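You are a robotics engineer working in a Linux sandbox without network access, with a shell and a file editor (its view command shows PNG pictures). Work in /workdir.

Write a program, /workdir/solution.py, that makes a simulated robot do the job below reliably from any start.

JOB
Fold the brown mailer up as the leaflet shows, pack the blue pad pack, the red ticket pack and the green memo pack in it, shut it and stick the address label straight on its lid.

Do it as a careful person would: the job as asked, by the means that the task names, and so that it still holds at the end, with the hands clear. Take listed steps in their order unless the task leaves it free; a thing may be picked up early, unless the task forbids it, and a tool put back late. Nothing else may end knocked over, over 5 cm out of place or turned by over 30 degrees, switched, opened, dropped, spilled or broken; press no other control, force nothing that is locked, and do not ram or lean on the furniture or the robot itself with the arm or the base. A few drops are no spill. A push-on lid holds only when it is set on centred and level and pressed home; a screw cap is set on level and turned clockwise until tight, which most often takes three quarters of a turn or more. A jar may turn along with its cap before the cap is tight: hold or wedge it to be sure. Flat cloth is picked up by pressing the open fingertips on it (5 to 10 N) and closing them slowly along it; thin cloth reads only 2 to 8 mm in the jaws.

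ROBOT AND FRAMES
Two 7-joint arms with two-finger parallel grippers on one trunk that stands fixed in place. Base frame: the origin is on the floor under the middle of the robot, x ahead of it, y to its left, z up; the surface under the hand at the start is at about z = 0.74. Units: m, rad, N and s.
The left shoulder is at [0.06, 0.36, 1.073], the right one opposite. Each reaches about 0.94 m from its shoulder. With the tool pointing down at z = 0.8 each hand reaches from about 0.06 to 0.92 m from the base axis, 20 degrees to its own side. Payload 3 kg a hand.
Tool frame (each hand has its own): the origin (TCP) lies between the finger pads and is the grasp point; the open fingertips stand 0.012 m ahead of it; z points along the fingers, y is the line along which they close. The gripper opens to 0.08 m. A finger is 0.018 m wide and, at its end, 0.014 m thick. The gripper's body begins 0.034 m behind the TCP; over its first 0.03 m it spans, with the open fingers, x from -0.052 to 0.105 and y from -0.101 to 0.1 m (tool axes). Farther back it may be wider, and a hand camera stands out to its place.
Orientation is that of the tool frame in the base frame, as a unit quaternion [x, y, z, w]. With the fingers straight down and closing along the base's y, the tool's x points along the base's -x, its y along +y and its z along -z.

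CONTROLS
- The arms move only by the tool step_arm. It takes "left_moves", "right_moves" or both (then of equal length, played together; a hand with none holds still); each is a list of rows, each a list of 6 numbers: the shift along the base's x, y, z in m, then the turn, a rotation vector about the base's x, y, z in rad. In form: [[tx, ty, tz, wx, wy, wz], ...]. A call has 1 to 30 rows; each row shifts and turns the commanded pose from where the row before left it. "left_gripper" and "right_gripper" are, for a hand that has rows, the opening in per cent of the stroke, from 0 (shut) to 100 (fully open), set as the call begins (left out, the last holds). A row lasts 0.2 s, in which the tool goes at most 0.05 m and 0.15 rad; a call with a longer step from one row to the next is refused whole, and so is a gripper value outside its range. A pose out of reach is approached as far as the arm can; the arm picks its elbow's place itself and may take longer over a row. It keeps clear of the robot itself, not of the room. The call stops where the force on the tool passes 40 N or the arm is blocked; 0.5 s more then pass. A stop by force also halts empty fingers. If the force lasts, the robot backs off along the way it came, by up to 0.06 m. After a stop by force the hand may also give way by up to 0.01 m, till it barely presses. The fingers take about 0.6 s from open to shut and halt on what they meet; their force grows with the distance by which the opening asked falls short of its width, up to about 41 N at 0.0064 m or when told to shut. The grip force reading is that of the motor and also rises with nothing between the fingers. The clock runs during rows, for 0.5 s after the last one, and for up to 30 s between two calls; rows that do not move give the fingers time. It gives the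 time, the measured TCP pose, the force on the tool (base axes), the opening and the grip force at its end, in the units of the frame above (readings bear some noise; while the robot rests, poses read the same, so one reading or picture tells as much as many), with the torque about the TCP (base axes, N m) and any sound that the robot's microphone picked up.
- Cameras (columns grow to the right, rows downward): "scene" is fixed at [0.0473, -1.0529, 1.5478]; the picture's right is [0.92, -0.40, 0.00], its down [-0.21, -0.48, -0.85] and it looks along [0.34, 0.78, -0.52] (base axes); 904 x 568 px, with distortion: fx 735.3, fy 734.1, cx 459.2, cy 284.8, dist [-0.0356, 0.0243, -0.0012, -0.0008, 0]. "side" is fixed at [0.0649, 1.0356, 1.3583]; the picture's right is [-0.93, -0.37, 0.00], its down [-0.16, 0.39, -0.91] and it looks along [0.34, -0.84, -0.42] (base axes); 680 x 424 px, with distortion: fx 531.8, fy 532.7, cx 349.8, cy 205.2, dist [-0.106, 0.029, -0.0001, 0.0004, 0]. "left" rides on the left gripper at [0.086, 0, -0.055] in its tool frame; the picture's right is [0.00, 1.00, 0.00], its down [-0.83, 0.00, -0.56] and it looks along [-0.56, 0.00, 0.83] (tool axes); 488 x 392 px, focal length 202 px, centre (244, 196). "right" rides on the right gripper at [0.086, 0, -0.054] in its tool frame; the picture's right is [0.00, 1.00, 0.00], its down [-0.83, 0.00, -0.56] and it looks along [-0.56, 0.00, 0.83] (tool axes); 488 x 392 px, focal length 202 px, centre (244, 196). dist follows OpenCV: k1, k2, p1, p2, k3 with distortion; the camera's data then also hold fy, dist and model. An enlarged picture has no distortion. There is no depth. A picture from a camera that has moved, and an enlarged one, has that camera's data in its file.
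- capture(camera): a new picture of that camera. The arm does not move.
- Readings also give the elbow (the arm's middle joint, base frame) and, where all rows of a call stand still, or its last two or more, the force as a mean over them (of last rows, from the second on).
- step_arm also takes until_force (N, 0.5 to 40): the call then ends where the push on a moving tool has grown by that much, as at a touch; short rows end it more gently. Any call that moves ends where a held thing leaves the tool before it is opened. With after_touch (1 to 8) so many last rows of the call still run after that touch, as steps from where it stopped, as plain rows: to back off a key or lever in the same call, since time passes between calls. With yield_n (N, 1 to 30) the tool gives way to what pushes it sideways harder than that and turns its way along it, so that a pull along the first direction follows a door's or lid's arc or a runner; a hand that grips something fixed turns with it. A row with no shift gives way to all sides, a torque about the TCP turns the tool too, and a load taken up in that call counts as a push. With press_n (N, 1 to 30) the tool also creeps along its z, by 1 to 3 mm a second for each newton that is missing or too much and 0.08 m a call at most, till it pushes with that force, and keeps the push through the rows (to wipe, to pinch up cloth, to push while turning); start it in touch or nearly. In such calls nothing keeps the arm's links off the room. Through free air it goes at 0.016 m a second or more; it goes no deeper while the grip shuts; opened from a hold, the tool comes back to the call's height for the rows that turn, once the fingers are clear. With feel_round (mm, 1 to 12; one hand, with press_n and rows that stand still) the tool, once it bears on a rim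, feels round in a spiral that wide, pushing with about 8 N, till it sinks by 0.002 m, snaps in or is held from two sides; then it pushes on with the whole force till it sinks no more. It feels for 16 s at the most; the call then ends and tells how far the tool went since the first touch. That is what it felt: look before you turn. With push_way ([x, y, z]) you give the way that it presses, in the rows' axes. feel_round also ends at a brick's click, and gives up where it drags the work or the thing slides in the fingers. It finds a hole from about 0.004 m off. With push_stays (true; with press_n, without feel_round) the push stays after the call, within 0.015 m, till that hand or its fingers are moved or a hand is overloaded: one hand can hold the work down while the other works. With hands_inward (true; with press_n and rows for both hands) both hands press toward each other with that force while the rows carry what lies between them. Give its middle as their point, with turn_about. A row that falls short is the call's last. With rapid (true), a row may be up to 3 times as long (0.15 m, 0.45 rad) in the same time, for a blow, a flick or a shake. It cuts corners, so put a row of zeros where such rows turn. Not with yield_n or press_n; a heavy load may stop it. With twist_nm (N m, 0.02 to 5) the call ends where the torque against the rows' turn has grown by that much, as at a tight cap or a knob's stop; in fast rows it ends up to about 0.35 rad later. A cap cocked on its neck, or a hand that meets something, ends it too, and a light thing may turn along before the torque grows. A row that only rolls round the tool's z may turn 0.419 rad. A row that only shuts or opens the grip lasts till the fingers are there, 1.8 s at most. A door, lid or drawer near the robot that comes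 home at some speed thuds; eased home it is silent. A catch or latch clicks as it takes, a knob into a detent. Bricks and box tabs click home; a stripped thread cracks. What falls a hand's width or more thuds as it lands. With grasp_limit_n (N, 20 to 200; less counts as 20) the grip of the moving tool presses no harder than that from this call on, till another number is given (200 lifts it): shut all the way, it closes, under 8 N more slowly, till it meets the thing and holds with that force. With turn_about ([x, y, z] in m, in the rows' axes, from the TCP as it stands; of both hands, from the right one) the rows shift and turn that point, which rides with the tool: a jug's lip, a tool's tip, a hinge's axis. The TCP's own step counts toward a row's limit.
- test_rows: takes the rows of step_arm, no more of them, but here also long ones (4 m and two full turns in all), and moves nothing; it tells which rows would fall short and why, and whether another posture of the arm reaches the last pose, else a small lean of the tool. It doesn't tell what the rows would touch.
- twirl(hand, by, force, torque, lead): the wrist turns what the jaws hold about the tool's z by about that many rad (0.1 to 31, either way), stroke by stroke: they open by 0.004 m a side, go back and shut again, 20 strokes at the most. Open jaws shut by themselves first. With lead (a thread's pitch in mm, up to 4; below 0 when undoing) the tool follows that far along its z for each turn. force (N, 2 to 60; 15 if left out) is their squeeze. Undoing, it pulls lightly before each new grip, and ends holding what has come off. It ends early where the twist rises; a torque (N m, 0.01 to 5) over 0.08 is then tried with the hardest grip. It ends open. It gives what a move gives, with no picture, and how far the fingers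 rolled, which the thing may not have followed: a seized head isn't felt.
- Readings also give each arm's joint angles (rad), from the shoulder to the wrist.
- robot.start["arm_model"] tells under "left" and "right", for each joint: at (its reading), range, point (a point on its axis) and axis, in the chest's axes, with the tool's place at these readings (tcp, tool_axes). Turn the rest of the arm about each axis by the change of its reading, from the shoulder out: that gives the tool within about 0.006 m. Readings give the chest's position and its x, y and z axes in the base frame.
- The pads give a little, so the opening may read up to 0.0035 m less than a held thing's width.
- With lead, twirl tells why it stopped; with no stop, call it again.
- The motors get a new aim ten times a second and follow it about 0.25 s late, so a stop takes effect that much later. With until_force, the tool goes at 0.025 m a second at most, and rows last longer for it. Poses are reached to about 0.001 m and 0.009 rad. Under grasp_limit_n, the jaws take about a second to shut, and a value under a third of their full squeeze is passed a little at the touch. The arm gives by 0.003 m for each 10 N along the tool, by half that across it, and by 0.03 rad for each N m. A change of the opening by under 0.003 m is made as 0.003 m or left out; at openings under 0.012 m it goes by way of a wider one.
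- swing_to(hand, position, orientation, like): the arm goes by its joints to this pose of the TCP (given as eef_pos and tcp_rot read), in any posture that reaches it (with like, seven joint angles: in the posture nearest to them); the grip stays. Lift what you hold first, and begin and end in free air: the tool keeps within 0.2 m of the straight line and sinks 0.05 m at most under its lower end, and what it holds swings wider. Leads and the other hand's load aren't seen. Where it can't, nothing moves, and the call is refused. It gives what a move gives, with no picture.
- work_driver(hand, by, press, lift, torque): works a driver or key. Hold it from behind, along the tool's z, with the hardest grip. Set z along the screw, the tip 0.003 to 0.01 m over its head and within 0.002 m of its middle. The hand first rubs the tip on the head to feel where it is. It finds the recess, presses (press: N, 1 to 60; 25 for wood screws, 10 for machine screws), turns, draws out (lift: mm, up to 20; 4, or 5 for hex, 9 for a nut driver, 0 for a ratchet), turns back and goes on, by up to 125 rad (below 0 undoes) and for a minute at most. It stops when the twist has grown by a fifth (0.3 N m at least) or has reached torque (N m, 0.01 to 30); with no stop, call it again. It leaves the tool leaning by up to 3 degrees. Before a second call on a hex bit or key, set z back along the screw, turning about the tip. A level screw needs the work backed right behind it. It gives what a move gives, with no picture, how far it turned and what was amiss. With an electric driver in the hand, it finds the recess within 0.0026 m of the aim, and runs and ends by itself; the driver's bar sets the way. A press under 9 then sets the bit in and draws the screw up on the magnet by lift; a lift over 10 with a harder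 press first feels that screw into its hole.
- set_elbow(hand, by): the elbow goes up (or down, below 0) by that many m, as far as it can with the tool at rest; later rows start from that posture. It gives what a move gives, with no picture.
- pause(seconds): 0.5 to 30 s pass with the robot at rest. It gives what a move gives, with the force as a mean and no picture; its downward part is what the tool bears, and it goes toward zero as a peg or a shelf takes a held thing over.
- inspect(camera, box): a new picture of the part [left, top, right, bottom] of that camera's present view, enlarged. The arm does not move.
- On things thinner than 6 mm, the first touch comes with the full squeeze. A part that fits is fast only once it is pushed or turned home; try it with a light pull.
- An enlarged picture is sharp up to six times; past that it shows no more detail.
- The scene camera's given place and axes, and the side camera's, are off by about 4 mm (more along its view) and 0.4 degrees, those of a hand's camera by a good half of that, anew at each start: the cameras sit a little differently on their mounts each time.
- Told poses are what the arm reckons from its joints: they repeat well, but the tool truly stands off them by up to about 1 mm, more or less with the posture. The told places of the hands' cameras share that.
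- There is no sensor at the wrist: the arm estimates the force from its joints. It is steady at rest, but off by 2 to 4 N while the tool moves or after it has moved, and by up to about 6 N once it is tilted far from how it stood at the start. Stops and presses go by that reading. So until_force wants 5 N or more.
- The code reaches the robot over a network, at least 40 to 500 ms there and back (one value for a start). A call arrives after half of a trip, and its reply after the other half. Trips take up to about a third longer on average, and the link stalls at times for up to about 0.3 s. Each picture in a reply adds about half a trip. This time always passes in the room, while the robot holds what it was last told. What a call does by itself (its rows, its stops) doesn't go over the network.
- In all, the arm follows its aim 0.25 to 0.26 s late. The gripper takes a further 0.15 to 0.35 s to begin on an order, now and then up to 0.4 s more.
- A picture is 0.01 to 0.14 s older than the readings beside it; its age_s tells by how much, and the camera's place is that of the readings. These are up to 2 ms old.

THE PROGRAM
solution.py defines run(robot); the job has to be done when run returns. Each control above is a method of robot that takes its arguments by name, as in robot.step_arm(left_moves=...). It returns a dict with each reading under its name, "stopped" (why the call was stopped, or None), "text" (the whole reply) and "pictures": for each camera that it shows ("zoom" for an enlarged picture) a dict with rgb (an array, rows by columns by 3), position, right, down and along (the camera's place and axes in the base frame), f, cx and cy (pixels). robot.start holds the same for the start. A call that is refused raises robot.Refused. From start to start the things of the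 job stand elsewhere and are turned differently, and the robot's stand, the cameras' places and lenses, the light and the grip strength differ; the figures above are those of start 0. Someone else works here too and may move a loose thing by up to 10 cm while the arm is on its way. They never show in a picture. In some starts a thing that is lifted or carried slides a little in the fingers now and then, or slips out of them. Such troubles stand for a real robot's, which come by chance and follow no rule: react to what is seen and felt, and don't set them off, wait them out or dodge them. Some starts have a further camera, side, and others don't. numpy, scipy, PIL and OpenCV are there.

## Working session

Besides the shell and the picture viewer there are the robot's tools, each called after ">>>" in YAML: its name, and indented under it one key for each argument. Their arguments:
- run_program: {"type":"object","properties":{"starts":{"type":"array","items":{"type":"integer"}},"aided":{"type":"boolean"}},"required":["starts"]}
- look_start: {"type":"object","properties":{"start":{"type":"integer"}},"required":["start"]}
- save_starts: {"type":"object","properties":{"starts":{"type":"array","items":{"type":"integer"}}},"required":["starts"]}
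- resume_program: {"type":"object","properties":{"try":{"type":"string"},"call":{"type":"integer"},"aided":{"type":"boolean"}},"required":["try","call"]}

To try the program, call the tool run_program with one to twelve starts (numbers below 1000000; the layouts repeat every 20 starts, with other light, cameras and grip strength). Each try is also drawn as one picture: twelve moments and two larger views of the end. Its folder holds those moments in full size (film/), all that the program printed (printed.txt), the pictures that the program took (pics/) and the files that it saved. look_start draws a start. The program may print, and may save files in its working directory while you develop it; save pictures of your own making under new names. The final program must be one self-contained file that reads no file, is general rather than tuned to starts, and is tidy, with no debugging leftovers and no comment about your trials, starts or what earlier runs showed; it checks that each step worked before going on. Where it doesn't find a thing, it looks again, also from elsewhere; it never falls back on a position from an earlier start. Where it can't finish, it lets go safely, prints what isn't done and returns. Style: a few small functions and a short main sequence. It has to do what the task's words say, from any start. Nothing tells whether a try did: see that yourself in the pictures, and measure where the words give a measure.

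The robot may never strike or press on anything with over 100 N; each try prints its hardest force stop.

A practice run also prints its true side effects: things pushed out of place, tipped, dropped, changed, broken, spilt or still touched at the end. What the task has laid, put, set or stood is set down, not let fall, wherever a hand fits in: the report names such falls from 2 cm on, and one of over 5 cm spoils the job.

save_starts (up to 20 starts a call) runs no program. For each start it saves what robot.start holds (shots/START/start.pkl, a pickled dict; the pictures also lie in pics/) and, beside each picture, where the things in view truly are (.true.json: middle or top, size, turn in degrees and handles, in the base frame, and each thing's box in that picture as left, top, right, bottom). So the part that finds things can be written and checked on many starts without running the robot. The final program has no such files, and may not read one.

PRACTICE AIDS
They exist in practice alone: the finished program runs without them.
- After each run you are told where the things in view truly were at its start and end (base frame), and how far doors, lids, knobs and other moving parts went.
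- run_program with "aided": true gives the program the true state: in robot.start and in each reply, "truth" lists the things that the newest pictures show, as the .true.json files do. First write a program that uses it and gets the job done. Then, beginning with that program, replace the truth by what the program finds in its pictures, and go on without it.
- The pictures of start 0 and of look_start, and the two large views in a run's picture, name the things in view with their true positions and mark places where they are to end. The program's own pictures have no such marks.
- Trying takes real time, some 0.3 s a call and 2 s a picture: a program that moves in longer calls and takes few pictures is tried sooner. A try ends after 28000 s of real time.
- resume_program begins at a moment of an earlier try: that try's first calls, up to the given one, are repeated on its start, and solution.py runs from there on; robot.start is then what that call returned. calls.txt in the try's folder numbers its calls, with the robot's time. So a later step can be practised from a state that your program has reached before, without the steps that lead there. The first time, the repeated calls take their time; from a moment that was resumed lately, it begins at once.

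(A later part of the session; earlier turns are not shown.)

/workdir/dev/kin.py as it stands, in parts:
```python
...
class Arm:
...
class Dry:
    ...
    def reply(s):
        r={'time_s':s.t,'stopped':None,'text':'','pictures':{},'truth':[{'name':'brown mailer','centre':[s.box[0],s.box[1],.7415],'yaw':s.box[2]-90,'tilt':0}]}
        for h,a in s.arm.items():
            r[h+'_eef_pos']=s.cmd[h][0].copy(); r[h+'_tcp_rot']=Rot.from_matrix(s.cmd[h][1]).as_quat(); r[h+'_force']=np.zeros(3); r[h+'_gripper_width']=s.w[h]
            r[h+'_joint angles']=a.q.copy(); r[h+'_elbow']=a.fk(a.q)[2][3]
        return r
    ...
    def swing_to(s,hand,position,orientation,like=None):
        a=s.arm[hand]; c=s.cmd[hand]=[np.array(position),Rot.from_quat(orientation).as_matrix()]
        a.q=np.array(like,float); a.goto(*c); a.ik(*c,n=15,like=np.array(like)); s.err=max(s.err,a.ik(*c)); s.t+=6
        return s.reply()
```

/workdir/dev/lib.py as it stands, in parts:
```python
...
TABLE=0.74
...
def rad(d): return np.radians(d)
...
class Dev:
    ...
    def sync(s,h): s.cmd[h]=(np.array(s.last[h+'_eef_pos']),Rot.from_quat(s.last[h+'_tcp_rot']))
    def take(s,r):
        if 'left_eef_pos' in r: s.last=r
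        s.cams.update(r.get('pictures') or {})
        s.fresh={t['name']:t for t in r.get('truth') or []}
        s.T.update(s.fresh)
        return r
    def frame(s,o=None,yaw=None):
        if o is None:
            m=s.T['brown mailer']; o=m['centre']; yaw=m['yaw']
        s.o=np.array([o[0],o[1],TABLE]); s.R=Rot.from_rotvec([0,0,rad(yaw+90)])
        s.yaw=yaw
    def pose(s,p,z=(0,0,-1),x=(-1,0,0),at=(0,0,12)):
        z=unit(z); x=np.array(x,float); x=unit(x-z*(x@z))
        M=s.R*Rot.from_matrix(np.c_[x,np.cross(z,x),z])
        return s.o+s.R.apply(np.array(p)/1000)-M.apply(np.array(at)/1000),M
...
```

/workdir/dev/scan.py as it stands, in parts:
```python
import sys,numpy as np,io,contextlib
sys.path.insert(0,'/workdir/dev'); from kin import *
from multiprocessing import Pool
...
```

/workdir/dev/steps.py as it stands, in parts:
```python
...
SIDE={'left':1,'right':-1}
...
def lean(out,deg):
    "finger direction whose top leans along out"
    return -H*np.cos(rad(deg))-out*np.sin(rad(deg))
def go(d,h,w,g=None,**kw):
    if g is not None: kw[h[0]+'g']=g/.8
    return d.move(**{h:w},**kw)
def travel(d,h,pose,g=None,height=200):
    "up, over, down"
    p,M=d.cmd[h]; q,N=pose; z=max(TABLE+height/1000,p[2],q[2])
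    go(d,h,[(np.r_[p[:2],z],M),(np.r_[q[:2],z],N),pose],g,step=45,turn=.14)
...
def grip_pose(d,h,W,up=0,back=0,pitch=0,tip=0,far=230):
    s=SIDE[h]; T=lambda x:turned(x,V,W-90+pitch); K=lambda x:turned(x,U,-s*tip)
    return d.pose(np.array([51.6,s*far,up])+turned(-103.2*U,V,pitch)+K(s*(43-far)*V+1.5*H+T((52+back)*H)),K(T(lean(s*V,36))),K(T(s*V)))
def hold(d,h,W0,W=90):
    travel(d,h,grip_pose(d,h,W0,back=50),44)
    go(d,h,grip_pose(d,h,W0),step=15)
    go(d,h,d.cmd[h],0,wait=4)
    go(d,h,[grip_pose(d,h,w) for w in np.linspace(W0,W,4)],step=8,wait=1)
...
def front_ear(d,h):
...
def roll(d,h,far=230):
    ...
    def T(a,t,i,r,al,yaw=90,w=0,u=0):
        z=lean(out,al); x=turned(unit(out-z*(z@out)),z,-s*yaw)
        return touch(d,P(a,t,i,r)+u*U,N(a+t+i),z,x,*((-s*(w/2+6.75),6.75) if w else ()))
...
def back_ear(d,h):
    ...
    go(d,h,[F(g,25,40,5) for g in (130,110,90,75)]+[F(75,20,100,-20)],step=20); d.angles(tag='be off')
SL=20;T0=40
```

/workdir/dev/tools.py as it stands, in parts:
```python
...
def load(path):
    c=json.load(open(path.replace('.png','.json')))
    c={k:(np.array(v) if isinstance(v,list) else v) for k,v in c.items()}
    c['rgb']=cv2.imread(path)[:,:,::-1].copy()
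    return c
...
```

View /workdir/pics/a.png

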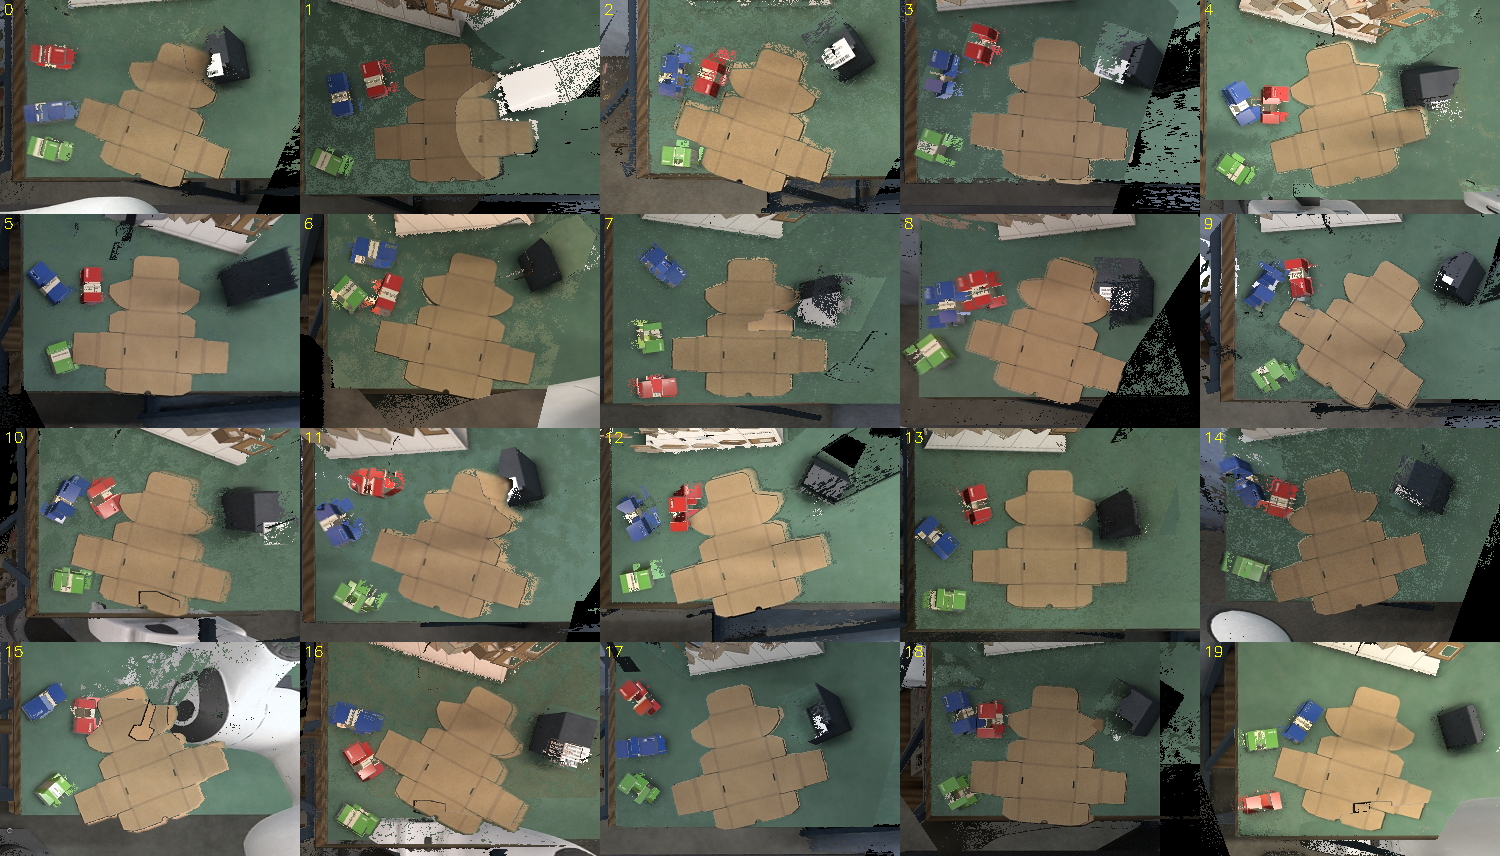

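```bash
cd /workdir && python - <<'E'
import pickle,numpy as np
for k in range(20):
    s=pickle.load(open(f'shots/{k}/start.pkl','rb')); m=s['arm_model']
    print(k,m['left']['point'][0],m['right']['point'][0],s['chest position'],np.round(s['left_eef_pos'],2),np.round(s['right_eef_pos'],2),list(s['pictures']))
E
which gcc g++ cc clang; python -c "import numba" ; python -V; pip list 2>/dev/null | head -60
```

```text
0 [0.06, 0.36, 0.0] [0.06, -0.36, 0.0] [0.0, -0.0, 1.0731] [0.59 0.22 1.03] [ 0.51 -0.22  1.03] ['scene', 'right', 'left', 'side']
1 [0.06, 0.36, 0.0] [0.06, -0.36, 0.0] [0.0, 0.0001, 1.0731] [0.5  0.32 1.01] [ 0.62 -0.12  1.02] ['scene', 'right', 'left', 'side']
2 [0.06, 0.36, 0.0] [0.06, -0.36, 0.0] [-0.0001, 0.0001, 1.0731] [0.58 0.35 1.  ] [ 0.64 -0.18  1.05] ['scene', 'right', 'left', 'side']
3 [0.06, 0.36, 0.0] [0.06, -0.36, 0.0] [-0.0001, 0.0001, 1.073] [0.6  0.35 1.07] [ 0.67 -0.11  1.01] ['scene', 'right', 'left', 'side']
4 [0.06, 0.36, 0.0] [0.06, -0.36, 0.0] [0.0001, -0.0, 1.0731] [0.5  0.3  1.03] [ 0.51 -0.15  0.99] ['scene', 'right', 'left', 'side']
5 [0.06, 0.36, 0.0] [0.06, -0.36, 0.0] [-0.0002, -0.0001, 1.0731] [0.55 0.43 1.03] [ 0.54 -0.07  0.98] ['scene', 'right', 'left', 'side']
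6 [0.06, 0.36, 0.0] [0.06, -0.36, 0.0] [-0.0002, -0.0, 1.0731] [0.53 0.43 1.04] [0.62 0.01 1.02] ['scene', 'right', 'left', 'side']
7 [0.06, 0.36, 0.0] [0.06, -0.36, 0.0] [0.0001, 0.0002, 1.0728] [0.51 0.21 1.03] [ 0.56 -0.23  1.05] ['scene', 'right', 'left', 'side']
8 [0.06, 0.36, 0.0] [0.06, -0.36, 0.0] [0.0001, -0.0002, 1.0729] [0.59 0.35 1.04] [ 0.63 -0.27  1.02] ['scene', 'right', 'left', 'side']
9 [0.06, 0.36, 0.0] [0.06, -0.36, 0.0] [-0.0001, 0.0, 1.0731] [0.48 0.38 0.98] [ 0.48 -0.06  1.02] ['scene', 'right', 'left', 'side']
10 [0.06, 0.36, 0.0] [0.06, -0.36, 0.0] [0.0001, -0.0, 1.0731] [0.55 0.31 1.02] [ 0.58 -0.19  1.07] ['scene', 'right', 'left', 'side']
11 [0.06, 0.36, 0.0] [0.06, -0.36, 0.0] [0.0, -0.0001, 1.0731] [0.51 0.33 0.98] [ 0.55 -0.12  1.04] ['scene', 'right', 'left', 'side']
12 [0.06, 0.36, 0.0] [0.06, -0.36, 0.0] [0.0, 0.0001, 1.073] [0.61 0.3  0.99] [ 0.49 -0.21  1.05] ['scene', 'right', 'left', 'side']
13 [0.06, 0.36, 0.0] [0.06, -0.36, 0.0] [-0.0, -0.0002, 1.073] [0.61 0.21 1.06] [ 0.53 -0.29  1.07] ['scene', 'right', 'left', 'side']
14 [0.06, 0.36, 0.0] [0.06, -0.36, 0.0] [0.0001, 0.0, 1.0731] [0.54 0.44 0.99] [ 0.53 -0.01  1.06] ['scene', 'right', 'left', 'side']
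15 [0.06, 0.36, 0.0] [0.06, -0.36, 0.0] [-0.0001, -0.0002, 1.0729] [0.63 0.3  1.04] [ 0.6  -0.26  1.03] ['scene', 'right', 'left', 'side']
16 [0.06, 0.36, 0.0] [0.06, -0.36, 0.0] [0.0, 0.0, 1.073] [0.42 0.42 1.02] [0.58 0.01 1.06] ['scene', 'right', 'left', 'side']
17 [0.06, 0.36, 0.0] [0.06, -0.36, 0.0] [-0.0, -0.0, 1.0729] [0.47 0.22 1.06] [ 0.62 -0.2   0.98] ['scene', 'right', 'left', 'side']
18 [0.06, 0.36, 0.0] [0.06, -0.36, 0.0] [0.0, 0.0, 1.0731] [0.48 0.31 1.06] [ 0.6  -0.19  1.06] ['scene', 'right', 'left', 'side']
19 [0.06, 0.36, 0.0] [0.06, -0.36, 0.0] [0.0001, 0.0001, 1.0729] [0.36 0.38 1.04] [0.58 0.   1.06] ['scene', 'right', 'left', 'side']
Python 3.13.15which: no gcc in (/usr/local/sbin:/usr/local/bin:/usr/sbin:/usr/bin:/sbin:/bin)
which: no g++ in (/usr/local/sbin:/usr/local/bin:/usr/sbin:/usr/bin:/sbin:/bin)
which: no cc in (/usr/local/sbin:/usr/local/bin:/usr/sbin:/usr/bin:/sbin:/bin)
which: no clang in (/usr/local/sbin:/usr/local/bin:/usr/sbin:/usr/bin:/sbin:/bin)
Traceback (most recent call last):
  File "<string>", line 1, in <module>
    import numba
ModuleNotFoundError: No module named 'numba'
```

```bash
cd /workdir && cat > dev/batch.py <<'E'
"""Batched min-norm IK: many box poses x postures along one recorded stage."""
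import numpy as np,sys,io,contextlib
sys.path.insert(0,'/workdir/dev')
from kin import Arm,Refused
from scipy.spatial.transform import Rotation as Rot
ARM={h:Arm(h) for h in ('left','right')}
def fk(a,q):
    N=len(q); t=(q-a.q0)[:,:,None,None]; Rs=np.eye(3)+np.sin(t)*a.K+(1-np.cos(t))*a.K2
    R=np.tile(np.eye(3),(N,1,1)); t=np.zeros((N,3)); P=np.empty((N,7,3)); A=np.empty((N,7,3))
    for i in range(7):
        P[:,i]=R@a.P[i]+t; A[:,i]=R@a.A[i]; R=R@Rs[:,i]; t=P[:,i]-R@a.P[i]
    return R@a.tcp+t,R@a.M,P,A
def ik(a,q,p,M,n=2,pull=None):
    for k in range(n):
        x,R,P,A=fk(a,q); D=M@R.transpose(0,2,1); w=np.stack([D[:,2,1]-D[:,1,2],D[:,0,2]-D[:,2,0],D[:,1,0]-D[:,0,1]],1)/2
        e=np.c_[p-x,w*.2]; J=np.concatenate([np.cross(A,x[:,None]-P),A*.2],2).transpose(0,2,1)
        Ji=J.transpose(0,2,1)@np.linalg.inv(J@J.transpose(0,2,1)+1e-5*np.eye(6)); dq=(Ji@e[...,None])[...,0]
        if pull is not None: dq+=((np.eye(7)-Ji@J)@pull(q)[...,None])[...,0]
        dq*=np.minimum(1,.3/(np.abs(dq).max(1,keepdims=True)+1e-9)); q=q+dq
    return q,np.abs(e).max(1),np.linalg.svd(J,compute_uv=False)[:,-1]
def parts(a,q):
    x,R,P,A=fk(a,q); T=lambda *v:x+R@np.array(v)/1000; L=lambda a,b,n:np.linspace(a,b,n,axis=1)
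    S=[(L(P[:,3],P[:,4],7),.055),(L(P[:,4],T(0,0,-207),3),.05),(L(T(0,0,-225),T(0,0,-125),4),.045),(L(T(0,-78,-65),T(0,78,-65),6),.014),(T(92,0,-64)[:,None],.005)]
    return np.concatenate([s for s,r in S],1),np.concatenate([[r]*s.shape[1] for s,r in S])
class Rec:
    "records commanded poses in the box frame (box at origin, yaw 0)"
    Refused=Refused
    def __init__(s):
        s.cmd={h:[np.array([0,y,1.]),np.diag([-1.,1,-1])] for h,y in(('left',.3),('right',-.3))}; s.log=[]; s.start=s.reply()
    def reply(s):
        r={'time_s':0,'stopped':None,'text':'','pictures':{},'truth':[{'name':'brown mailer','centre':[0,0,.7415],'yaw':-90,'tilt':0}]}
        for h,(p,M) in s.cmd.items(): r.update({h+'_eef_pos':p.copy(),h+'_tcp_rot':Rot.from_matrix(M).as_quat(),h+'_force':np.zeros(3),h+'_gripper_width':.08})
        return r
    def capture(s,camera): return s.reply()
    def pause(s,seconds): return s.reply()
    def mark(s): s.log.append({h:(c[0].copy(),c[1].copy()) for h,c in s.cmd.items()})
    def step_arm(s,left_moves=None,right_moves=None,**kw):
        M={h:m for h,m in (('left',left_moves),('right',right_moves)) if m is not None}
        for k in range(len(next(iter(M.values())))):
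            for h,m in M.items():
                c=s.cmd[h]; c[0]=c[0]+m[k][:3]; c[1]=Rot.from_rotvec(m[k][3:]).as_matrix()@c[1]
            if not s.log or max(max(np.linalg.norm(c[0]-s.log[-1][h][0])/.02,np.abs(c[1]-s.log[-1][h][1]).max()/.07) for h,c in s.cmd.items())>1: s.mark()
        s.mark(); return s.reply()
def world(B,p,M):
    R=Rot.from_rotvec(np.radians(B[:,2:3])*[0,0,1]).as_matrix(); return R@p+np.c_[B[:,:2],0*B[:,0]],R@M
def posture(h,p,M,th):
    "solution at pose with q1 = bearing + th (th>0: upper arm plane turned outward)"
    a=ARM[h]; s=1 if h=='left' else -1; N=len(p)
    b=-np.arctan2(p[:,1]-s*.36,p[:,0]-.06); q=np.tile([0,0,0,2.3,0,.85,.26],(N,1)); q[:,0]=b-s*th; q[:,2]=s*th
    x,R,_,_=fk(a,q); w=Rot.from_matrix(M@R.transpose(0,2,1)).as_rotvec()
    def pull(q): d=0*q; d[:,0]=b-s*th-q[:,0]; return d
    for k in range(1,21): q,_,_=ik(a,q,x+(p-x)*k/20,Rot.from_rotvec(w*k/20).as_matrix()@R,1,pull)
    q,_,_=ik(a,q,p,M,25,pull); return ik(a,q,p,M,3)[0]
def follow(log,h,B,th):
    a=ARM[h]; q=posture(h,*world(B,*log[0][h]),th); Q=[]; mg=np.full(len(B),9.); who=np.zeros(len(B),int); sv=mg.copy(); last=None
    for l in log:
        if last is None or np.abs(l[h][0]-last[0]).max()+np.abs(l[h][1]-last[1]).max()>1e-6:
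            q,e,s=ik(a,q,*world(B,*l[h])); d=np.minimum(q-a.lim[:,0],a.lim[:,1]-q); m=d.min(1)-(e>.004)
            who=np.where(m<mg,np.where(e>.004,8,d.argmin(1)+1),who); mg=np.minimum(mg,m); sv=np.minimum(sv,s); last=l[h]
        Q.append(q)
    return np.array(Q),mg,who,sv
def gap(QL,QR,every=3):
    g=np.full(QL.shape[1],9.)
    for ql,qr in zip(QL[::every],QR[::every]):
        (p,r),(q,t)=parts(ARM['left'],ql),parts(ARM['right'],qr)
        g=np.minimum(g,(np.linalg.norm(p[:,:,None]-q[:,None],axis=3)-r[:,None]-t).min((1,2)))
    return g*1000
G={}; exec(open('/workdir/dev/lib.py').read()+open('/workdir/dev/steps.py').read(),G)
def record(code):
    r=Rec(); d=G['Dev'](r); d.frame(); d.angles=lambda *a,**k:0; d.sim=True; G['d']=d
    with contextlib.redirect_stdout(io.StringIO()):
        exec("park(d,'left');park(d,'right')",G); r.log=[]; r.mark(); exec(code,G)
    return r.log
def table(code,boxes,ths=(-.8,-.4,0,.4,.8)):
    log=record(code); B=np.repeat(np.array(boxes,float),len(ths),0); th=np.tile(ths,len(boxes)); n=len(ths)
    F={h:follow(log,h,B,th) for h in ARM}; g=gap(F['left'][0],F['right'][0]); print(code,len(log))
    for i,b in enumerate(boxes):
        print(f'{str(b):18}',*[h[0].upper()+' '+' '.join(f'{max(-.99,F[h][1][k]):5.2f}:{F[h][2][k]}' for k in range(i*n,i*n+n)) for h in F],'gap',*[f'{x:3.0f}' for x in g[i*n:i*n+n]])
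E
python - <<'E'
import re
s=open('/workdir/dev/steps.py').read()
old=s[s.index('def travel'):s.index('def pin')]
new='''def upright(M):
    z=M.apply(H); a=np.cross(z,-H); n=np.linalg.norm(a)
    return Rot.from_rotvec(a/max(n,1e-9)*np.arcsin(min(n,1)))*M
def travel(d,h,pose,g=None,height=200):
    "up, over, down"
    p,M=d.cmd[h]; q,N=pose; z=max(TABLE+height/1000,q[2])
    half=lambda M,p:Slerp([0,1],Rot.concatenate([M,upright(M)]))(np.clip((z-p[2])/.2,0,1))
    go(d,h,[(np.r_[p[:2],max(z,p[2])],half(M,p)),(np.r_[q[:2],z],half(N,q)),pose],g,step=45,turn=.14)
def park(d,h,g=None,th=0):
    s=SIDE[h]; travel(d,h,d.pose((60,s*270,230),x=-U+s*V),g)
    if not d.sim and (abs(d.last[h+'_elbow'][1]-s*.38)>.04 or abs(d.last[h+'_joint angles'][0])>.7):
        p,M=d.cmd[h]; was=d.last[h+'_elbow']
        d.take(d.r.swing_to(hand=h,position=list(p),orientation=list(M.as_quat()),like=[0,-.3,0,2.5,0,1,-s*.5])); d.sync(h)
        print('  reset',h,np.array(was)*1000,np.array(d.last[h+'_elbow'])*1000)
'''
open('/workdir/dev/steps.py','w').write(s.replace(old,new))
E
cat > /tmp/t.py <<'E'
import sys; sys.path.insert(0,'/workdir/dev'); from batch import *
B=[(x,y,0) for x in (.34,.40,.46,.52) for y in (-.12,0,.12)]
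table("hold(d,'right',78); back_ear(d,'left'); front_ear(d,'left')",B)
table("hold(d,'right',78); roll(d,'left')",B)
table("hold(d,'left',78); roll(d,'right')",B)
E
time python /tmp/t.py
```

```text
hold(d,'right',78); back_ear(d,'left'); front_ear(d,'left') 71
(0.34, -0.12, 0)   L -0.99:8 -0.99:8 -0.99:8 -0.99:8 -0.99:8 R -0.99:8 -0.99:8 -0.99:8 -0.99:8 -0.99:8 gap  80  80  80  80  80
(0.34, 0, 0)       L -0.99:8 -0.99:8 -0.99:8 -0.99:8 -0.99:8 R -0.93:8 -0.85:8 -0.84:8 -0.99:8 -0.99:8 gap  63  62  80  67  70
(0.34, 0.12, 0)    L -0.99:8 -0.99:8 -0.99:8 -0.99:8 -0.99:8 R -0.99:8 -0.78:8 -0.55:8 -0.99:8 -0.82:8 gap  80  65  47  80  41
(0.4, -0.12, 0)    L -0.99:8 -0.99:8 -0.99:8 -0.99:8 -0.99:8 R -0.98:8 -0.99:8 -0.99:8 -0.99:8 -0.99:8 gap  80  80  80  80  80
(0.4, 0, 0)        L -0.99:8 -0.99:8 -0.99:8 -0.99:8 -0.99:8 R -0.74:8 -0.74:8 -0.75:8 -0.79:8 -0.99:8 gap  80  80  80  80  64
(0.4, 0.12, 0)     L -0.99:8 -0.99:8 -0.99:8 -0.99:8 -0.99:8 R -0.93:8 -0.46:8 -0.93:8 -0.99:8 -0.71:8 gap  80  80  80  80  80
(0.46, -0.12, 0)   L -0.99:8 -0.99:8 -0.99:8 -0.99:8 -0.99:8 R -0.82:8 -0.84:8 -0.86:8 -0.93:8 -0.96:8 gap  42  80  80  80  80
(0.46, 0, 0)       L -0.93:8 -0.98:8 -0.86:8 -0.99:8 -0.99:8 R -0.63:8 -0.64:8 -0.64:8 -0.64:8 -0.67:8 gap  52  70  80  45  80
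(0.46, 0.12, 0)    L -0.99:8 -0.87:8 -0.71:8 -0.99:8 -0.99:8 R -0.55:8 -0.83:8 -0.81:8 -0.83:8 -0.99:8 gap  64  80  80  80  80
(0.52, -0.12, 0)   L -0.99:8 -0.99:8 -0.99:8 -0.99:8 -0.99:8 R -0.66:8 -0.67:8 -0.68:8 -0.69:8 -0.75:8 gap  58  80  80  80  80
(0.52, 0, 0)       L -0.89:8 -0.99:8 -0.99:8 -0.99:8 -0.99:8 R -0.72:8 -0.60:8 -0.52:8 -0.51:8 -0.51:8 gap  80  81  70  80  80
(0.52, 0.12, 0)    L -0.99:8 -0.84:8 -0.58:8 -0.99:8 -0.99:8 R -0.51:8 -0.80:8 -0.57:8 -0.70:8 -0.77:8 gap  77  81  80  70  80
hold(d,'right',78); roll(d,'left') 94
(0.34, -0.12, 0)   L -0.99:8 -0.82:8 -0.81:8 -0.80:8 -0.77:8 R -0.99:8 -0.99:8 -0.99:8 -0.99:8 -0.99:8 gap  47  47  47  47  47
(0.34, 0, 0)       L -0.99:8 -0.99:8 -0.96:8 -0.94:8 -0.91:8 R -0.93:8 -0.85:8 -0.84:8 -0.99:8 -0.99:8 gap  47  47  47  47  47
(0.34, 0.12, 0)    L -0.99:8 -0.97:8 -0.97:8 -0.96:8 -0.90:8 R -0.99:8 -0.78:8 -0.55:8 -0.99:8 -0.82:8 gap  47  47  47  47  15
(0.4, -0.12, 0)    L -0.64:8 -0.64:8 -0.64:8 -0.64:8 -0.61:8 R -0.98:8 -0.99:8 -0.99:8 -0.99:8 -0.99:8 gap  47  47  47  47  47
(0.4, 0, 0)        L -0.99:8 -0.78:8 -0.77:8 -0.76:8 -0.56:8 R -0.74:8 -0.74:8 -0.75:8 -0.79:8 -0.99:8 gap  47  47  47  47  47
(0.4, 0.12, 0)     L -0.99:8 -0.79:8 -0.78:8 -0.72:8  0.23:4 R -0.93:8 -0.46:8 -0.93:8 -0.99:8 -0.71:8 gap  47  47  47  47   7
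(0.46, -0.12, 0)   L -0.45:8 -0.46:8 -0.47:8 -0.43:8 -0.45:8 R -0.82:8 -0.84:8 -0.86:8 -0.93:8 -0.96:8 gap  47  47  47  47  47
(0.46, 0, 0)       L -0.58:8 -0.58:8 -0.58:8 -0.40:8 -0.54:8 R -0.63:8 -0.64:8 -0.64:8 -0.64:8 -0.67:8 gap  47  47  47  47  47
(0.46, 0.12, 0)    L -0.60:8 -0.60:8 -0.54:8 -0.56:8  0.37:4 R -0.55:8 -0.83:8 -0.81:8 -0.83:8 -0.99:8 gap  47  47  47  47  30
(0.52, -0.12, 0)   L -0.26:8  0.73:4 -0.18:8 -0.28:8 -0.26:8 R -0.66:8 -0.67:8 -0.68:8 -0.69:8 -0.75:8 gap  47  47  47  47  47
(0.52, 0, 0)       L -0.38:8 -0.38:8  0.61:4 -0.34:8 -0.35:8 R -0.72:8 -0.60:8 -0.52:8 -0.51:8 -0.51:8 gap  47  47  47  47  47
(0.52, 0.12, 0)    L -0.40:8 -0.35:8  0.55:4 -0.39:8 -0.39:8 R -0.51:8 -0.80:8 -0.57:8 -0.70:8 -0.77:8 gap  47  47  47  47  47
hold(d,'left',78); roll(d,'right') 94
(0.34, -0.12, 0)   L -0.99:8 -0.70:8 -0.80:8 -0.82:8 -0.99:8 R -0.94:8 -0.96:8 -0.97:8 -0.99:8 -0.99:8 gap  47  47  47  47  47
(0.34, 0, 0)       L -0.99:8 -0.99:8 -0.99:8 -0.85:8 -0.99:8 R  0.17:4 -0.90:8 -0.93:8 -0.95:8 -0.96:8 gap  47  47  47  47  29
(0.34, 0.12, 0)    L -0.99:8 -0.99:8 -0.99:8 -0.99:8 -0.99:8 R -0.99:8  0.31:4 -0.81:8 -0.79:8 -0.80:8 gap  47  47  47  47  39
(0.4, -0.12, 0)    L -0.52:8 -0.53:8 -0.65:8 -0.99:8 -0.94:8 R -0.72:8 -0.74:8 -0.78:8 -0.79:8 -0.99:8 gap  47  47  47  47  47
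(0.4, 0, 0)        L -0.99:8 -0.99:8 -0.79:8 -0.75:8 -0.74:8 R -0.71:8 -0.66:8 -0.76:8 -0.77:8 -0.78:8 gap  47  47  47  47  47
(0.4, 0.12, 0)     L -0.99:8 -0.99:8 -0.99:8 -0.99:8 -0.98:8 R  0.17:2 -0.61:8 -0.66:8 -0.57:8 -0.64:8 gap  47  47  47  47  47
(0.46, -0.12, 0)   L -0.39:8 -0.41:8 -0.54:8 -0.84:8 -0.71:8 R -0.57:8 -0.56:8 -0.59:8 -0.60:8 -0.99:8 gap  47  47  47  47  47
(0.46, 0, 0)       L -0.86:8 -0.67:8 -0.64:8 -0.64:8 -0.64:8 R -0.59:8 -0.54:8 -0.39:8 -0.58:8 -0.58:8 gap  47  47  47  47  47
(0.46, 0.12, 0)    L -0.96:8 -0.91:8 -0.85:8 -0.83:8 -0.82:8 R -0.49:8 -0.47:8 -0.45:8 -0.44:8 -0.47:8 gap  47  47  47  47  47
(0.52, -0.12, 0)   L -0.27:8 -0.32:8 -0.75:8 -0.70:8 -0.56:8 R -0.39:8 -0.38:8  0.56:4  0.56:4 -0.39:8 gap  47  47  47  47  47
(0.52, 0, 0)       L -0.50:8 -0.51:8 -0.51:8 -0.52:8 -0.90:8 R -0.38:8 -0.35:8 -0.22:8  0.61:4 -0.38:8 gap  47  47  47  47  47
(0.52, 0.12, 0)    L -0.72:8 -0.68:8 -0.68:8 -0.67:8 -0.66:8 R  0.31:2 -0.00:8 -0.26:8 -0.28:8  0.01:8 gap  47  47  47  47  47
real	0m0.722s
user	0m0.849s
sys	0m0.025s
```

```bash
cd /workdir && python - <<'E'
s=open('/workdir/dev/batch.py').read()
s=s.replace("q,e,s=ik(a,q,*world(B,*l[h])); d=","""p0,M0=last or l[h]; w=Rot.from_matrix(l[h][1]@M0.T).as_rotvec(); n=int(max(np.linalg.norm(l[h][0]-p0)/.02,np.linalg.norm(w)/.06))+1
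            for k in range(1,n): q=ik(a,q,*world(B,p0+(l[h][0]-p0)*k/n,Rot.from_rotvec(w*k/n).as_matrix()@M0),1)[0]
            q,e,s=ik(a,q,*world(B,*l[h]),3); d=""")
open('/workdir/dev/batch.py','w').write(s)
E
time python /tmp/t.py
```

```text
hold(d,'right',78); back_ear(d,'left'); front_ear(d,'left') 71
(0.34, -0.12, 0)   L -0.99:8 -0.99:8 -0.99:8 -0.82:8 -0.82:8 R -0.15:4 -0.99:8 -0.28:4 -0.99:8 -0.99:8 gap  80  80  80  80  80
(0.34, 0, 0)       L -0.99:8 -0.94:8 -0.99:8 -0.85:8 -0.97:8 R  0.07:4  0.12:4  0.07:4 -0.97:8 -0.27:6 gap  66  68  80  72  70
(0.34, 0.12, 0)    L -0.99:8 -0.63:6 -0.99:8 -0.69:5 -0.99:5 R -0.80:2  0.19:2  0.36:4 -0.92:8 -0.49:8 gap  80  65  47  80  34
(0.4, -0.12, 0)    L -0.31:6 -0.83:8 -0.99:8 -0.99:8 -0.78:7 R  0.02:4 -0.02:4 -0.09:4 -0.13:4 -0.09:4 gap  80  80  80  80  80
(0.4, 0, 0)        L -0.99:8 -0.88:8 -0.59:8 -0.78:5 -0.99:8 R  0.26:4  0.22:7  0.20:4  0.17:4 -0.11:6 gap  80  80  46  80  80
(0.4, 0.12, 0)     L -0.99:8 -0.99:8 -0.91:8 -0.58:5 -0.99:8 R  0.06:2  0.49:4 -0.01:6 -0.09:6 -0.47:8 gap  80  80  74  80  80
(0.46, -0.12, 0)   L -0.37:6 -0.79:8 -0.22:6 -0.67:8 -0.88:7 R  0.18:4  0.15:4  0.13:4  0.07:4  0.04:4 gap  43  80  80  80  80
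(0.46, 0, 0)       L -0.41:8 -0.47:8 -0.57:8 -0.36:6 -0.70:8 R  0.29:7  0.35:4  0.33:4  0.32:4  0.31:4 gap  54  78  80  40  80
(0.46, 0.12, 0)    L -0.73:8 -0.87:8 -0.24:5 -0.47:5 -0.58:5 R  0.42:3  0.10:6  0.11:6  0.10:6 -0.99:8 gap  60  68  80  80  80
(0.52, -0.12, 0)   L -0.99:8 -0.13:6 -0.10:6 -0.13:6 -0.23:6 R  0.34:4  0.33:4  0.31:4  0.30:4  0.25:4 gap  57  80  80  80  80
(0.52, 0, 0)       L -0.27:6 -0.27:6 -0.38:6 -0.17:6 -0.20:6 R  0.20:6 -0.36:8  0.48:4  0.48:4  0.47:4 gap  80  80  70  80  80
(0.52, 0.12, 0)    L -0.54:8 -0.24:6 -0.21:6 -0.66:6 -0.12:6 R  0.42:2  0.13:6  0.23:6  0.24:6  0.18:6 gap  80  80  80  70  80
hold(d,'right',78); roll(d,'left') 94
(0.34, -0.12, 0)   L -0.99:1  0.18:4  0.19:4  0.20:4  0.21:4 R -0.15:4 -0.99:8 -0.28:4 -0.99:8 -0.99:8 gap  47  47  47  47  47
(0.34, 0, 0)       L -0.99:1 -0.99:1  0.04:4  0.06:4  0.09:4 R  0.07:4  0.12:4  0.07:4 -0.97:8 -0.27:6 gap  47  47  47  47  47
(0.34, 0.12, 0)    L -0.99:1 -0.05:4  0.00:4  0.04:4  0.06:4 R -0.80:2  0.19:2  0.36:4 -0.92:8 -0.49:8 gap  47  47  47  47  14
(0.4, -0.12, 0)    L  0.37:4  0.36:4  0.36:4  0.36:4  0.35:4 R  0.02:4 -0.02:4 -0.09:4 -0.13:4 -0.09:4 gap  47  47  47  47  47
(0.4, 0, 0)        L -0.99:1  0.22:4  0.23:4  0.24:4  0.24:4 R  0.26:4  0.22:7  0.20:4  0.17:4 -0.11:6 gap  47  47  47  47  47
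(0.4, 0.12, 0)     L -0.98:1  0.18:4  0.20:4  0.21:4  0.23:4 R  0.06:2  0.49:4 -0.01:6 -0.09:6 -0.47:8 gap  47  47  47  47   7
(0.46, -0.12, 0)   L  0.55:4  0.54:4  0.53:4  0.52:4  0.51:4 R  0.18:4  0.15:4  0.13:4  0.07:4  0.04:4 gap  47  47  47  47  47
(0.46, 0, 0)       L  0.42:4  0.42:4  0.42:4  0.41:4  0.41:4 R  0.29:7  0.35:4  0.33:4  0.32:4  0.31:4 gap  47  47  47  47  47
(0.46, 0.12, 0)    L  0.38:4  0.38:4  0.38:4  0.37:4  0.38:4 R  0.42:3  0.10:6  0.11:6  0.10:6 -0.99:8 gap  47  47  47  47  29
(0.52, -0.12, 0)   L  0.74:4  0.73:4  0.71:4  0.70:4  0.71:4 R  0.34:4  0.33:4  0.31:4  0.30:4  0.25:4 gap  47  47  47  47  47
(0.52, 0, 0)       L  0.62:4  0.62:4  0.61:4  0.60:4  0.58:4 R  0.20:6 -0.36:8  0.48:4  0.48:4  0.47:4 gap  47  47  47  47  47
(0.52, 0.12, 0)    L  0.57:4  0.56:4  0.55:4  0.54:4  0.51:4 R  0.41:2  0.13:6  0.23:6  0.24:6  0.18:6 gap  47  47  47  47  47
hold(d,'left',78); roll(d,'right') 94
(0.34, -0.12, 0)   L -0.99:8 -0.58:8 -0.44:8 -0.50:8 -0.21:6 R  0.05:4  0.02:4 -0.81:8 -0.99:1 -0.90:8 gap  47  47  47  47  47
(0.34, 0, 0)       L -0.56:6 -0.27:6 -0.99:8  0.06:4 -0.75:8 R  0.17:4  0.10:4  0.07:4  0.05:4 -0.91:8 gap  47  47  47  47  47
(0.34, 0.12, 0)    L -0.99:8 -0.99:8 -0.27:4 -0.17:4 -0.15:4 R -0.81:2  0.31:4  0.19:4 -0.84:8  0.20:4 gap  47  47  47  47  47
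(0.4, -0.12, 0)    L  0.41:4  0.41:4 -0.43:8 -0.86:8 -0.03:6 R  0.22:4  0.21:4  0.19:4 -0.71:8 -0.80:1 gap  47  47  47  47  47
(0.4, 0, 0)        L -0.09:6 -0.10:6  0.16:4  0.19:4  0.22:4 R -0.69:8  0.24:4  0.24:4  0.23:4  0.23:4 gap  47  47  47  47  47
(0.4, 0.12, 0)     L -0.11:4 -0.12:4 -0.99:8 -0.00:4  0.02:4 R  0.17:2  0.37:3  0.34:4  0.36:4  0.36:4 gap  47  47  47  47  47
(0.46, -0.12, 0)   L  0.55:4  0.55:4 -0.40:8  0.09:6  0.11:6 R  0.36:4  0.37:4  0.38:4  0.38:4 -0.79:1 gap  47  47  47  47  47
(0.46, 0, 0)       L  0.06:6  0.31:4  0.32:4  0.33:4  0.35:4 R  0.40:4  0.41:4  0.42:4  0.42:4  0.42:4 gap  47  47  47  47  47
(0.46, 0.12, 0)    L  0.04:4  0.09:4  0.13:4  0.16:4  0.18:4 R  0.28:3  0.53:4  0.51:4  0.52:4  0.53:4 gap  47  47  47  47  47
(0.52, -0.12, 0)   L  0.72:4  0.69:6  0.19:6  0.24:6  0.23:6 R  0.52:4  0.54:4  0.56:4  0.56:4  0.57:4 gap  47  47  47  47  47
(0.52, 0, 0)       L  0.47:4  0.47:4  0.47:4  0.48:4 -0.85:8 R  0.57:4  0.58:4  0.60:4  0.61:4  0.62:4 gap  47  47  47  47  47
(0.52, 0.12, 0)    L  0.28:4  0.30:4  0.31:4  0.33:4  0.34:4 R  0.30:2  0.68:2  0.71:4  0.70:4  0.72:4 gap  47  47  47  47  47
real	0m0.740s
user	0m0.906s
sys	0m0.024s
```

```bash
cd /workdir && python - <<'E'
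s=open('/workdir/dev/steps.py').read()
s=s.replace("K(T(lean(s*V,36)))","K(T(lean(s*V,HL)))").replace("SL=20;T0=40","SL=20;T0=40;HL=36")
s+='''def pitch_box(d,h,deg):
    "tilt the held box about its back edge; the frame follows"
    ways=[]
    for k in range(4):
        c=d.o+d.R.apply((.0516,0,0)); d.R=d.R*Rot.from_rotvec(V*rad(deg/4)); d.o=c-d.R.apply((.0516,0,0)); ways.append(grip_pose(d,h,90))
    go(d,h,ways,step=12,wait=1)
'''
open('/workdir/dev/steps.py','w').write(s)
s=open('/workdir/dev/batch.py').read()
s=s.replace(",(L(T(0,-78,-65),T(0,78,-65),6),.014),(T(92,0,-64)[:,None],.005)]","]")
open('/workdir/dev/batch.py','w').write(s)
E
cat > /tmp/t.py <<'E'
import sys; sys.path.insert(0,'/workdir/dev'); from batch import *
B=[(x,y,0) for x in (.38,.44,.50) for y in (-.1,0,.1)]
for HL in (12,20):
  table(f"HL={HL};hold(d,'right',78); front_ear(d,'left');roll(d,'left')",B)
for P in (25,35):
  table(f"HL=20;hold(d,'right',78); pitch_box(d,'right',{P}); back_ear(d,'left')",B)
E
time python /tmp/t.py
```

```text
HL=12;hold(d,'right',78); front_ear(d,'left');roll(d,'left') 124
(0.38, -0.1, 0)    L -0.99:1  0.27:4  0.27:4  0.28:4  0.28:4 R -0.63:8 -0.83:8 -0.82:8 -0.07:4 -0.92:8 gap  24  24  24  24  24
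(0.38, 0, 0)       L -0.99:1  0.06:4  0.07:4 -0.84:8  0.15:4 R  0.30:4 -0.99:3 -0.99:8 -0.78:8 -0.77:8 gap  24  24  24  24  15
(0.38, 0.1, 0)     L -0.08:4 -0.10:4 -0.08:4 -0.99:8 -0.00:4 R -0.24:2  0.48:4 -0.15:3  0.41:4  0.40:4 gap  24  24   6  24  -2
(0.44, -0.1, 0)    L  0.42:4  0.41:4  0.41:4  0.42:4  0.42:4 R -0.69:8 -0.70:8 -0.78:8 -0.99:8 -0.99:8 gap  24  24  24  24  24
(0.44, 0, 0)       L -0.62:8  0.21:4  0.21:4  0.22:4 -0.76:8 R  0.30:3 -0.66:8  0.29:4  0.27:4  0.26:4 gap  19  24  24  24  24
(0.44, 0.1, 0)     L -0.89:1  0.08:4  0.08:4 -0.84:8 -0.81:8 R  0.63:4  0.11:3  0.54:4  0.54:4  0.53:4 gap  24  24  24  24  24
(0.5, -0.1, 0)     L  0.57:4  0.56:4  0.56:4  0.56:4  0.57:4 R  0.23:4  0.26:4  0.25:4  0.25:4 -0.66:8 gap  24  24  24  24  24
(0.5, 0, 0)        L  0.38:4  0.37:4  0.37:4  0.38:4  0.38:4 R -0.56:8  0.43:4  0.42:4  0.40:4  0.41:4 gap  24  24  24  24  24
(0.5, 0.1, 0)      L  0.25:4  0.25:4  0.25:4  0.25:4 -0.72:8 R  0.76:4  0.71:4  0.69:4  0.64:6  0.60:6 gap  16  24  24  24  24
HL=20;hold(d,'right',78); front_ear(d,'left');roll(d,'left') 125
(0.38, -0.1, 0)    L -0.99:1  0.27:4  0.27:4  0.28:4  0.28:4 R  0.00:7 -0.79:8 -0.10:4 -0.99:8 -0.10:6 gap -26  32  45  45  45
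(0.38, 0, 0)       L -0.99:1  0.06:4  0.07:4 -0.84:8  0.15:4 R  0.26:4 -0.91:8 -0.56:8 -0.62:8 -0.99:8 gap  45  45  45  45  39
(0.38, 0.1, 0)     L -0.08:4 -0.10:4 -0.08:4 -0.99:8 -0.00:4 R -0.19:2  0.46:4 -0.62:8  0.08:6  0.27:6 gap  45  45  12  45  21
(0.44, -0.1, 0)    L  0.42:4  0.41:4  0.41:4  0.42:4  0.42:4 R  0.15:4  0.13:4 -0.72:8 -0.95:8  0.04:4 gap  42  45  45  45  45
(0.44, 0, 0)       L -0.62:8  0.21:4  0.21:4  0.22:4 -0.76:8 R -0.76:8  0.18:6 -0.58:8 -0.53:8 -0.54:8 gap  45  45  45  45  45
(0.44, 0.1, 0)     L -0.89:1  0.08:4  0.08:4 -0.84:8 -0.81:8 R  0.60:4  0.13:3  0.33:6  0.35:6  0.35:6 gap  45  45  45  45  45
(0.5, -0.1, 0)     L  0.57:4  0.56:4  0.56:4  0.56:4  0.57:4 R  0.28:4  0.27:4  0.27:4  0.25:4 -0.76:8 gap  45  45  45  45  45
(0.5, 0, 0)        L  0.38:4  0.37:4  0.37:4  0.38:4  0.38:4 R  0.34:6  0.34:6  0.34:6  0.25:6  0.42:4 gap  45  45  45  45  45
(0.5, 0.1, 0)      L  0.25:4  0.25:4  0.25:4  0.25:4 -0.72:8 R  0.72:4  0.53:6  0.46:6  0.44:6  0.44:6 gap  39  45  45  45  45
HL=20;hold(d,'right',78); pitch_box(d,'right',25); back_ear(d,'left') 51
(0.38, -0.1, 0)    L  0.44:4  0.43:4  0.18:6  0.25:6  0.24:6 R -0.31:6 -0.79:8 -0.10:4 -0.99:8 -0.48:6 gap  80 113 113 113 113
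(0.38, 0, 0)       L -0.60:8  0.29:4 -0.59:8 -0.44:8  0.21:6 R  0.26:4 -0.91:8 -0.56:8 -0.62:8 -0.99:8 gap  96 113 113  32 113
(0.38, 0.1, 0)     L -0.59:1  0.22:4  0.23:4 -0.68:8  0.22:6 R -0.19:2  0.46:4 -0.62:8 -0.55:6  0.27:6 gap 113  87 106 113 113
(0.44, -0.1, 0)    L  0.62:4  0.45:6  0.37:6  0.37:6  0.37:6 R  0.15:4  0.13:4 -0.72:8 -0.95:8  0.04:4 gap 113 113 113 113 113
(0.44, 0, 0)       L  0.49:4  0.48:4 -0.55:8  0.35:6  0.35:6 R -0.76:8  0.18:6 -0.58:8 -0.53:8 -0.54:8 gap 113 113  33 113 113
(0.44, 0.1, 0)     L  0.42:4  0.41:4  0.41:4  0.41:4  0.37:4 R  0.60:4  0.13:3  0.33:6  0.35:6  0.35:6 gap  89 102 113 113 113
(0.5, -0.1, 0)     L  0.81:4  0.61:6  0.51:6  0.49:6  0.50:6 R  0.28:4  0.27:4  0.27:4  0.25:4 -0.76:8 gap 113 113 113 113 113
(0.5, 0, 0)        L  0.69:4  0.67:4  0.52:6  0.48:6  0.48:6 R  0.34:6  0.34:6  0.34:6  0.25:6  0.42:4 gap 113 113 113 113 113
(0.5, 0.1, 0)      L  0.62:4  0.61:4  0.60:4  0.54:6  0.53:6 R  0.52:2  0.53:6  0.46:6  0.44:6  0.44:6 gap  97 108 113 113 113
HL=20;hold(d,'right',78); pitch_box(d,'right',35); back_ear(d,'left') 54
(0.38, -0.1, 0)    L  0.46:4  0.45:4  0.45:4  0.45:4  0.46:4 R -0.51:6 -0.79:8 -0.10:4 -0.99:8 -0.70:6 gap  83 113 113 113 113
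(0.38, 0, 0)       L  0.37:4  0.35:4  0.35:4  0.35:4  0.34:4 R  0.26:4 -0.91:8 -0.56:8 -0.62:8 -0.99:8 gap 112 113 113 113 113
(0.38, 0.1, 0)     L  0.30:4  0.31:4  0.31:4  0.32:4  0.29:4 R -0.19:2  0.46:4 -0.62:8 -0.77:6  0.27:6 gap  94 112 113 113 113
(0.44, -0.1, 0)    L  0.62:4  0.62:4  0.62:4  0.62:6  0.62:6 R  0.15:4  0.13:4 -0.72:8 -0.95:8  0.04:4 gap 113 113 113 113 113
(0.44, 0, 0)       L  0.53:4  0.53:4  0.52:4  0.53:4  0.53:4 R -0.76:8  0.18:6 -0.58:8 -0.53:8 -0.54:8 gap 113 113 113 113 113
(0.44, 0.1, 0)     L  0.50:4  0.50:4  0.50:4  0.49:4  0.47:4 R  0.60:4  0.13:3  0.33:6  0.35:6  0.35:6 gap 105 113 113 113 113
(0.5, -0.1, 0)     L  0.81:4  0.81:4  0.79:6  0.74:6  0.75:6 R  0.28:4  0.27:4  0.27:4  0.25:4 -0.76:8 gap 113 113 113 113 113
(0.5, 0, 0)        L  0.72:4  0.72:4  0.72:4  0.72:4  0.72:4 R  0.34:6  0.34:6  0.34:6  0.25:6  0.42:4 gap 113 113 113 113 113
(0.5, 0.1, 0)      L  0.69:4  0.69:4  0.69:4  0.68:4  0.68:4 R  0.45:2  0.53:6  0.46:6  0.44:6  0.44:6 gap 108 113 113 113 113
real	0m0.968s
user	0m1.047s
sys	0m0.050s
```

```bash
cd /workdir && cat > /tmp/t.py <<'E'
import sys; sys.path.insert(0,'/workdir/dev'); from batch import *
np.set_printoptions(precision=2)
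log=record("HL=20;hold(d,'right',78)")
Q,*_=follow(log,'right',np.array([[.44,0,0]]),np.array([0.]))
for l,q in zip(log,Q): print(l['right'][0]*1000,l['right'][1][:,2],q[0],fk(ARM['right'],q)[2][0,[3,4]].ravel())
E
python /tmp/t.py
```

```text
[  60. -270.  982.] [ 0.  0. -1.] [-0.2  -0.18  0.4   2.51  0.1   0.8  -0.66] [ 0.08 -0.33  1.4   0.41 -0.28  1.19]
[  40.69 -238.16  976.  ] [ 0.03  0.02 -1.  ] [-0.14 -0.22  0.43  2.57  0.15  0.74 -0.74] [ 0.07 -0.33  1.4   0.39 -0.26  1.18]
[  21.39 -206.32  970.  ] [ 0.05  0.05 -1.  ] [-0.08 -0.25  0.45  2.62  0.21  0.69 -0.81] [ 0.06 -0.32  1.4   0.37 -0.23  1.17]
[   2.08 -174.47  964.  ] [ 0.07  0.07 -1.  ] [-0.01 -0.26  0.47  2.67  0.26  0.64 -0.89] [ 0.05 -0.32  1.4   0.34 -0.21  1.16]
[ -17.23 -142.63  958.  ] [ 0.08  0.1  -0.99] [ 0.06 -0.27  0.5   2.7   0.31  0.58 -0.95] [ 0.04 -0.32  1.4   0.32 -0.19  1.15]
[ -36.54 -110.79  952.  ] [ 0.1   0.13 -0.99] [ 0.13 -0.26  0.52  2.71  0.36  0.52 -1.02] [ 0.04 -0.32  1.4   0.3  -0.17  1.14]
[-55.84 -78.95 946.  ] [ 0.11  0.16 -0.98] [ 0.2  -0.24  0.55  2.72  0.39  0.46 -1.08] [ 0.05 -0.32  1.4   0.28 -0.15  1.13]
[-75.15 -47.1  940.  ] [ 0.11  0.2  -0.97] [ 0.26 -0.2   0.59  2.72  0.42  0.4  -1.13] [ 0.05 -0.31  1.4   0.26 -0.13  1.13]
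[-75.15 -47.1  896.15] [ 0.15  0.27 -0.95] [ 0.33 -0.04  0.56  2.76  0.61  0.12 -1.31] [ 0.1  -0.3   1.39  0.25 -0.13  1.07]
[-75.15 -47.1  852.3 ] [ 0.2   0.34 -0.92] [ 0.16  0.27  0.83  2.51  1.86 -0.15 -2.57] [ 0.19 -0.28  1.36  0.27 -0.05  1.06]
[-75.15 -47.1  852.3 ] [ 0.2   0.34 -0.92] [ 0.16  0.27  0.83  2.51  1.86 -0.15 -2.57] [ 0.19 -0.28  1.36  0.27 -0.05  1.06]
[-69.95 -47.1  827.85] [ 0.2   0.34 -0.92] [ 0.57  0.29  0.37  2.44  2.13 -0.05 -2.84] [ 0.18 -0.25  1.35  0.3  -0.04  1.04]
[-64.76 -47.1  803.39] [ 0.2   0.34 -0.92] [ 0.71  0.36  0.2   2.39  2.26 -0.   -2.98] [ 0.19 -0.23  1.34  0.32 -0.04  1.02]
[-64.76 -47.1  803.39] [ 0.2   0.34 -0.92] [ 0.71  0.36  0.2   2.39  2.26 -0.   -2.98] [ 0.19 -0.23  1.34  0.32 -0.04  1.02]
[-64.76 -47.1  803.39] [ 0.2   0.34 -0.92] [ 0.71  0.36  0.2   2.39  2.26 -0.   -2.98] [ 0.19 -0.23  1.34  0.32 -0.04  1.02]
[-56.01 -47.1  804.62] [ 0.07  0.34 -0.94] [ 0.21  0.38  0.66  2.54  1.26 -0.04 -2.05] [ 0.22 -0.27  1.34  0.29 -0.08  1.01]
[-51.6  -47.1  804.78] [-0.    0.34 -0.94] [ 0.32  0.34  0.51  2.55  1.09  0.1  -1.87] [ 0.21 -0.27  1.35  0.3  -0.09  1.01]
```

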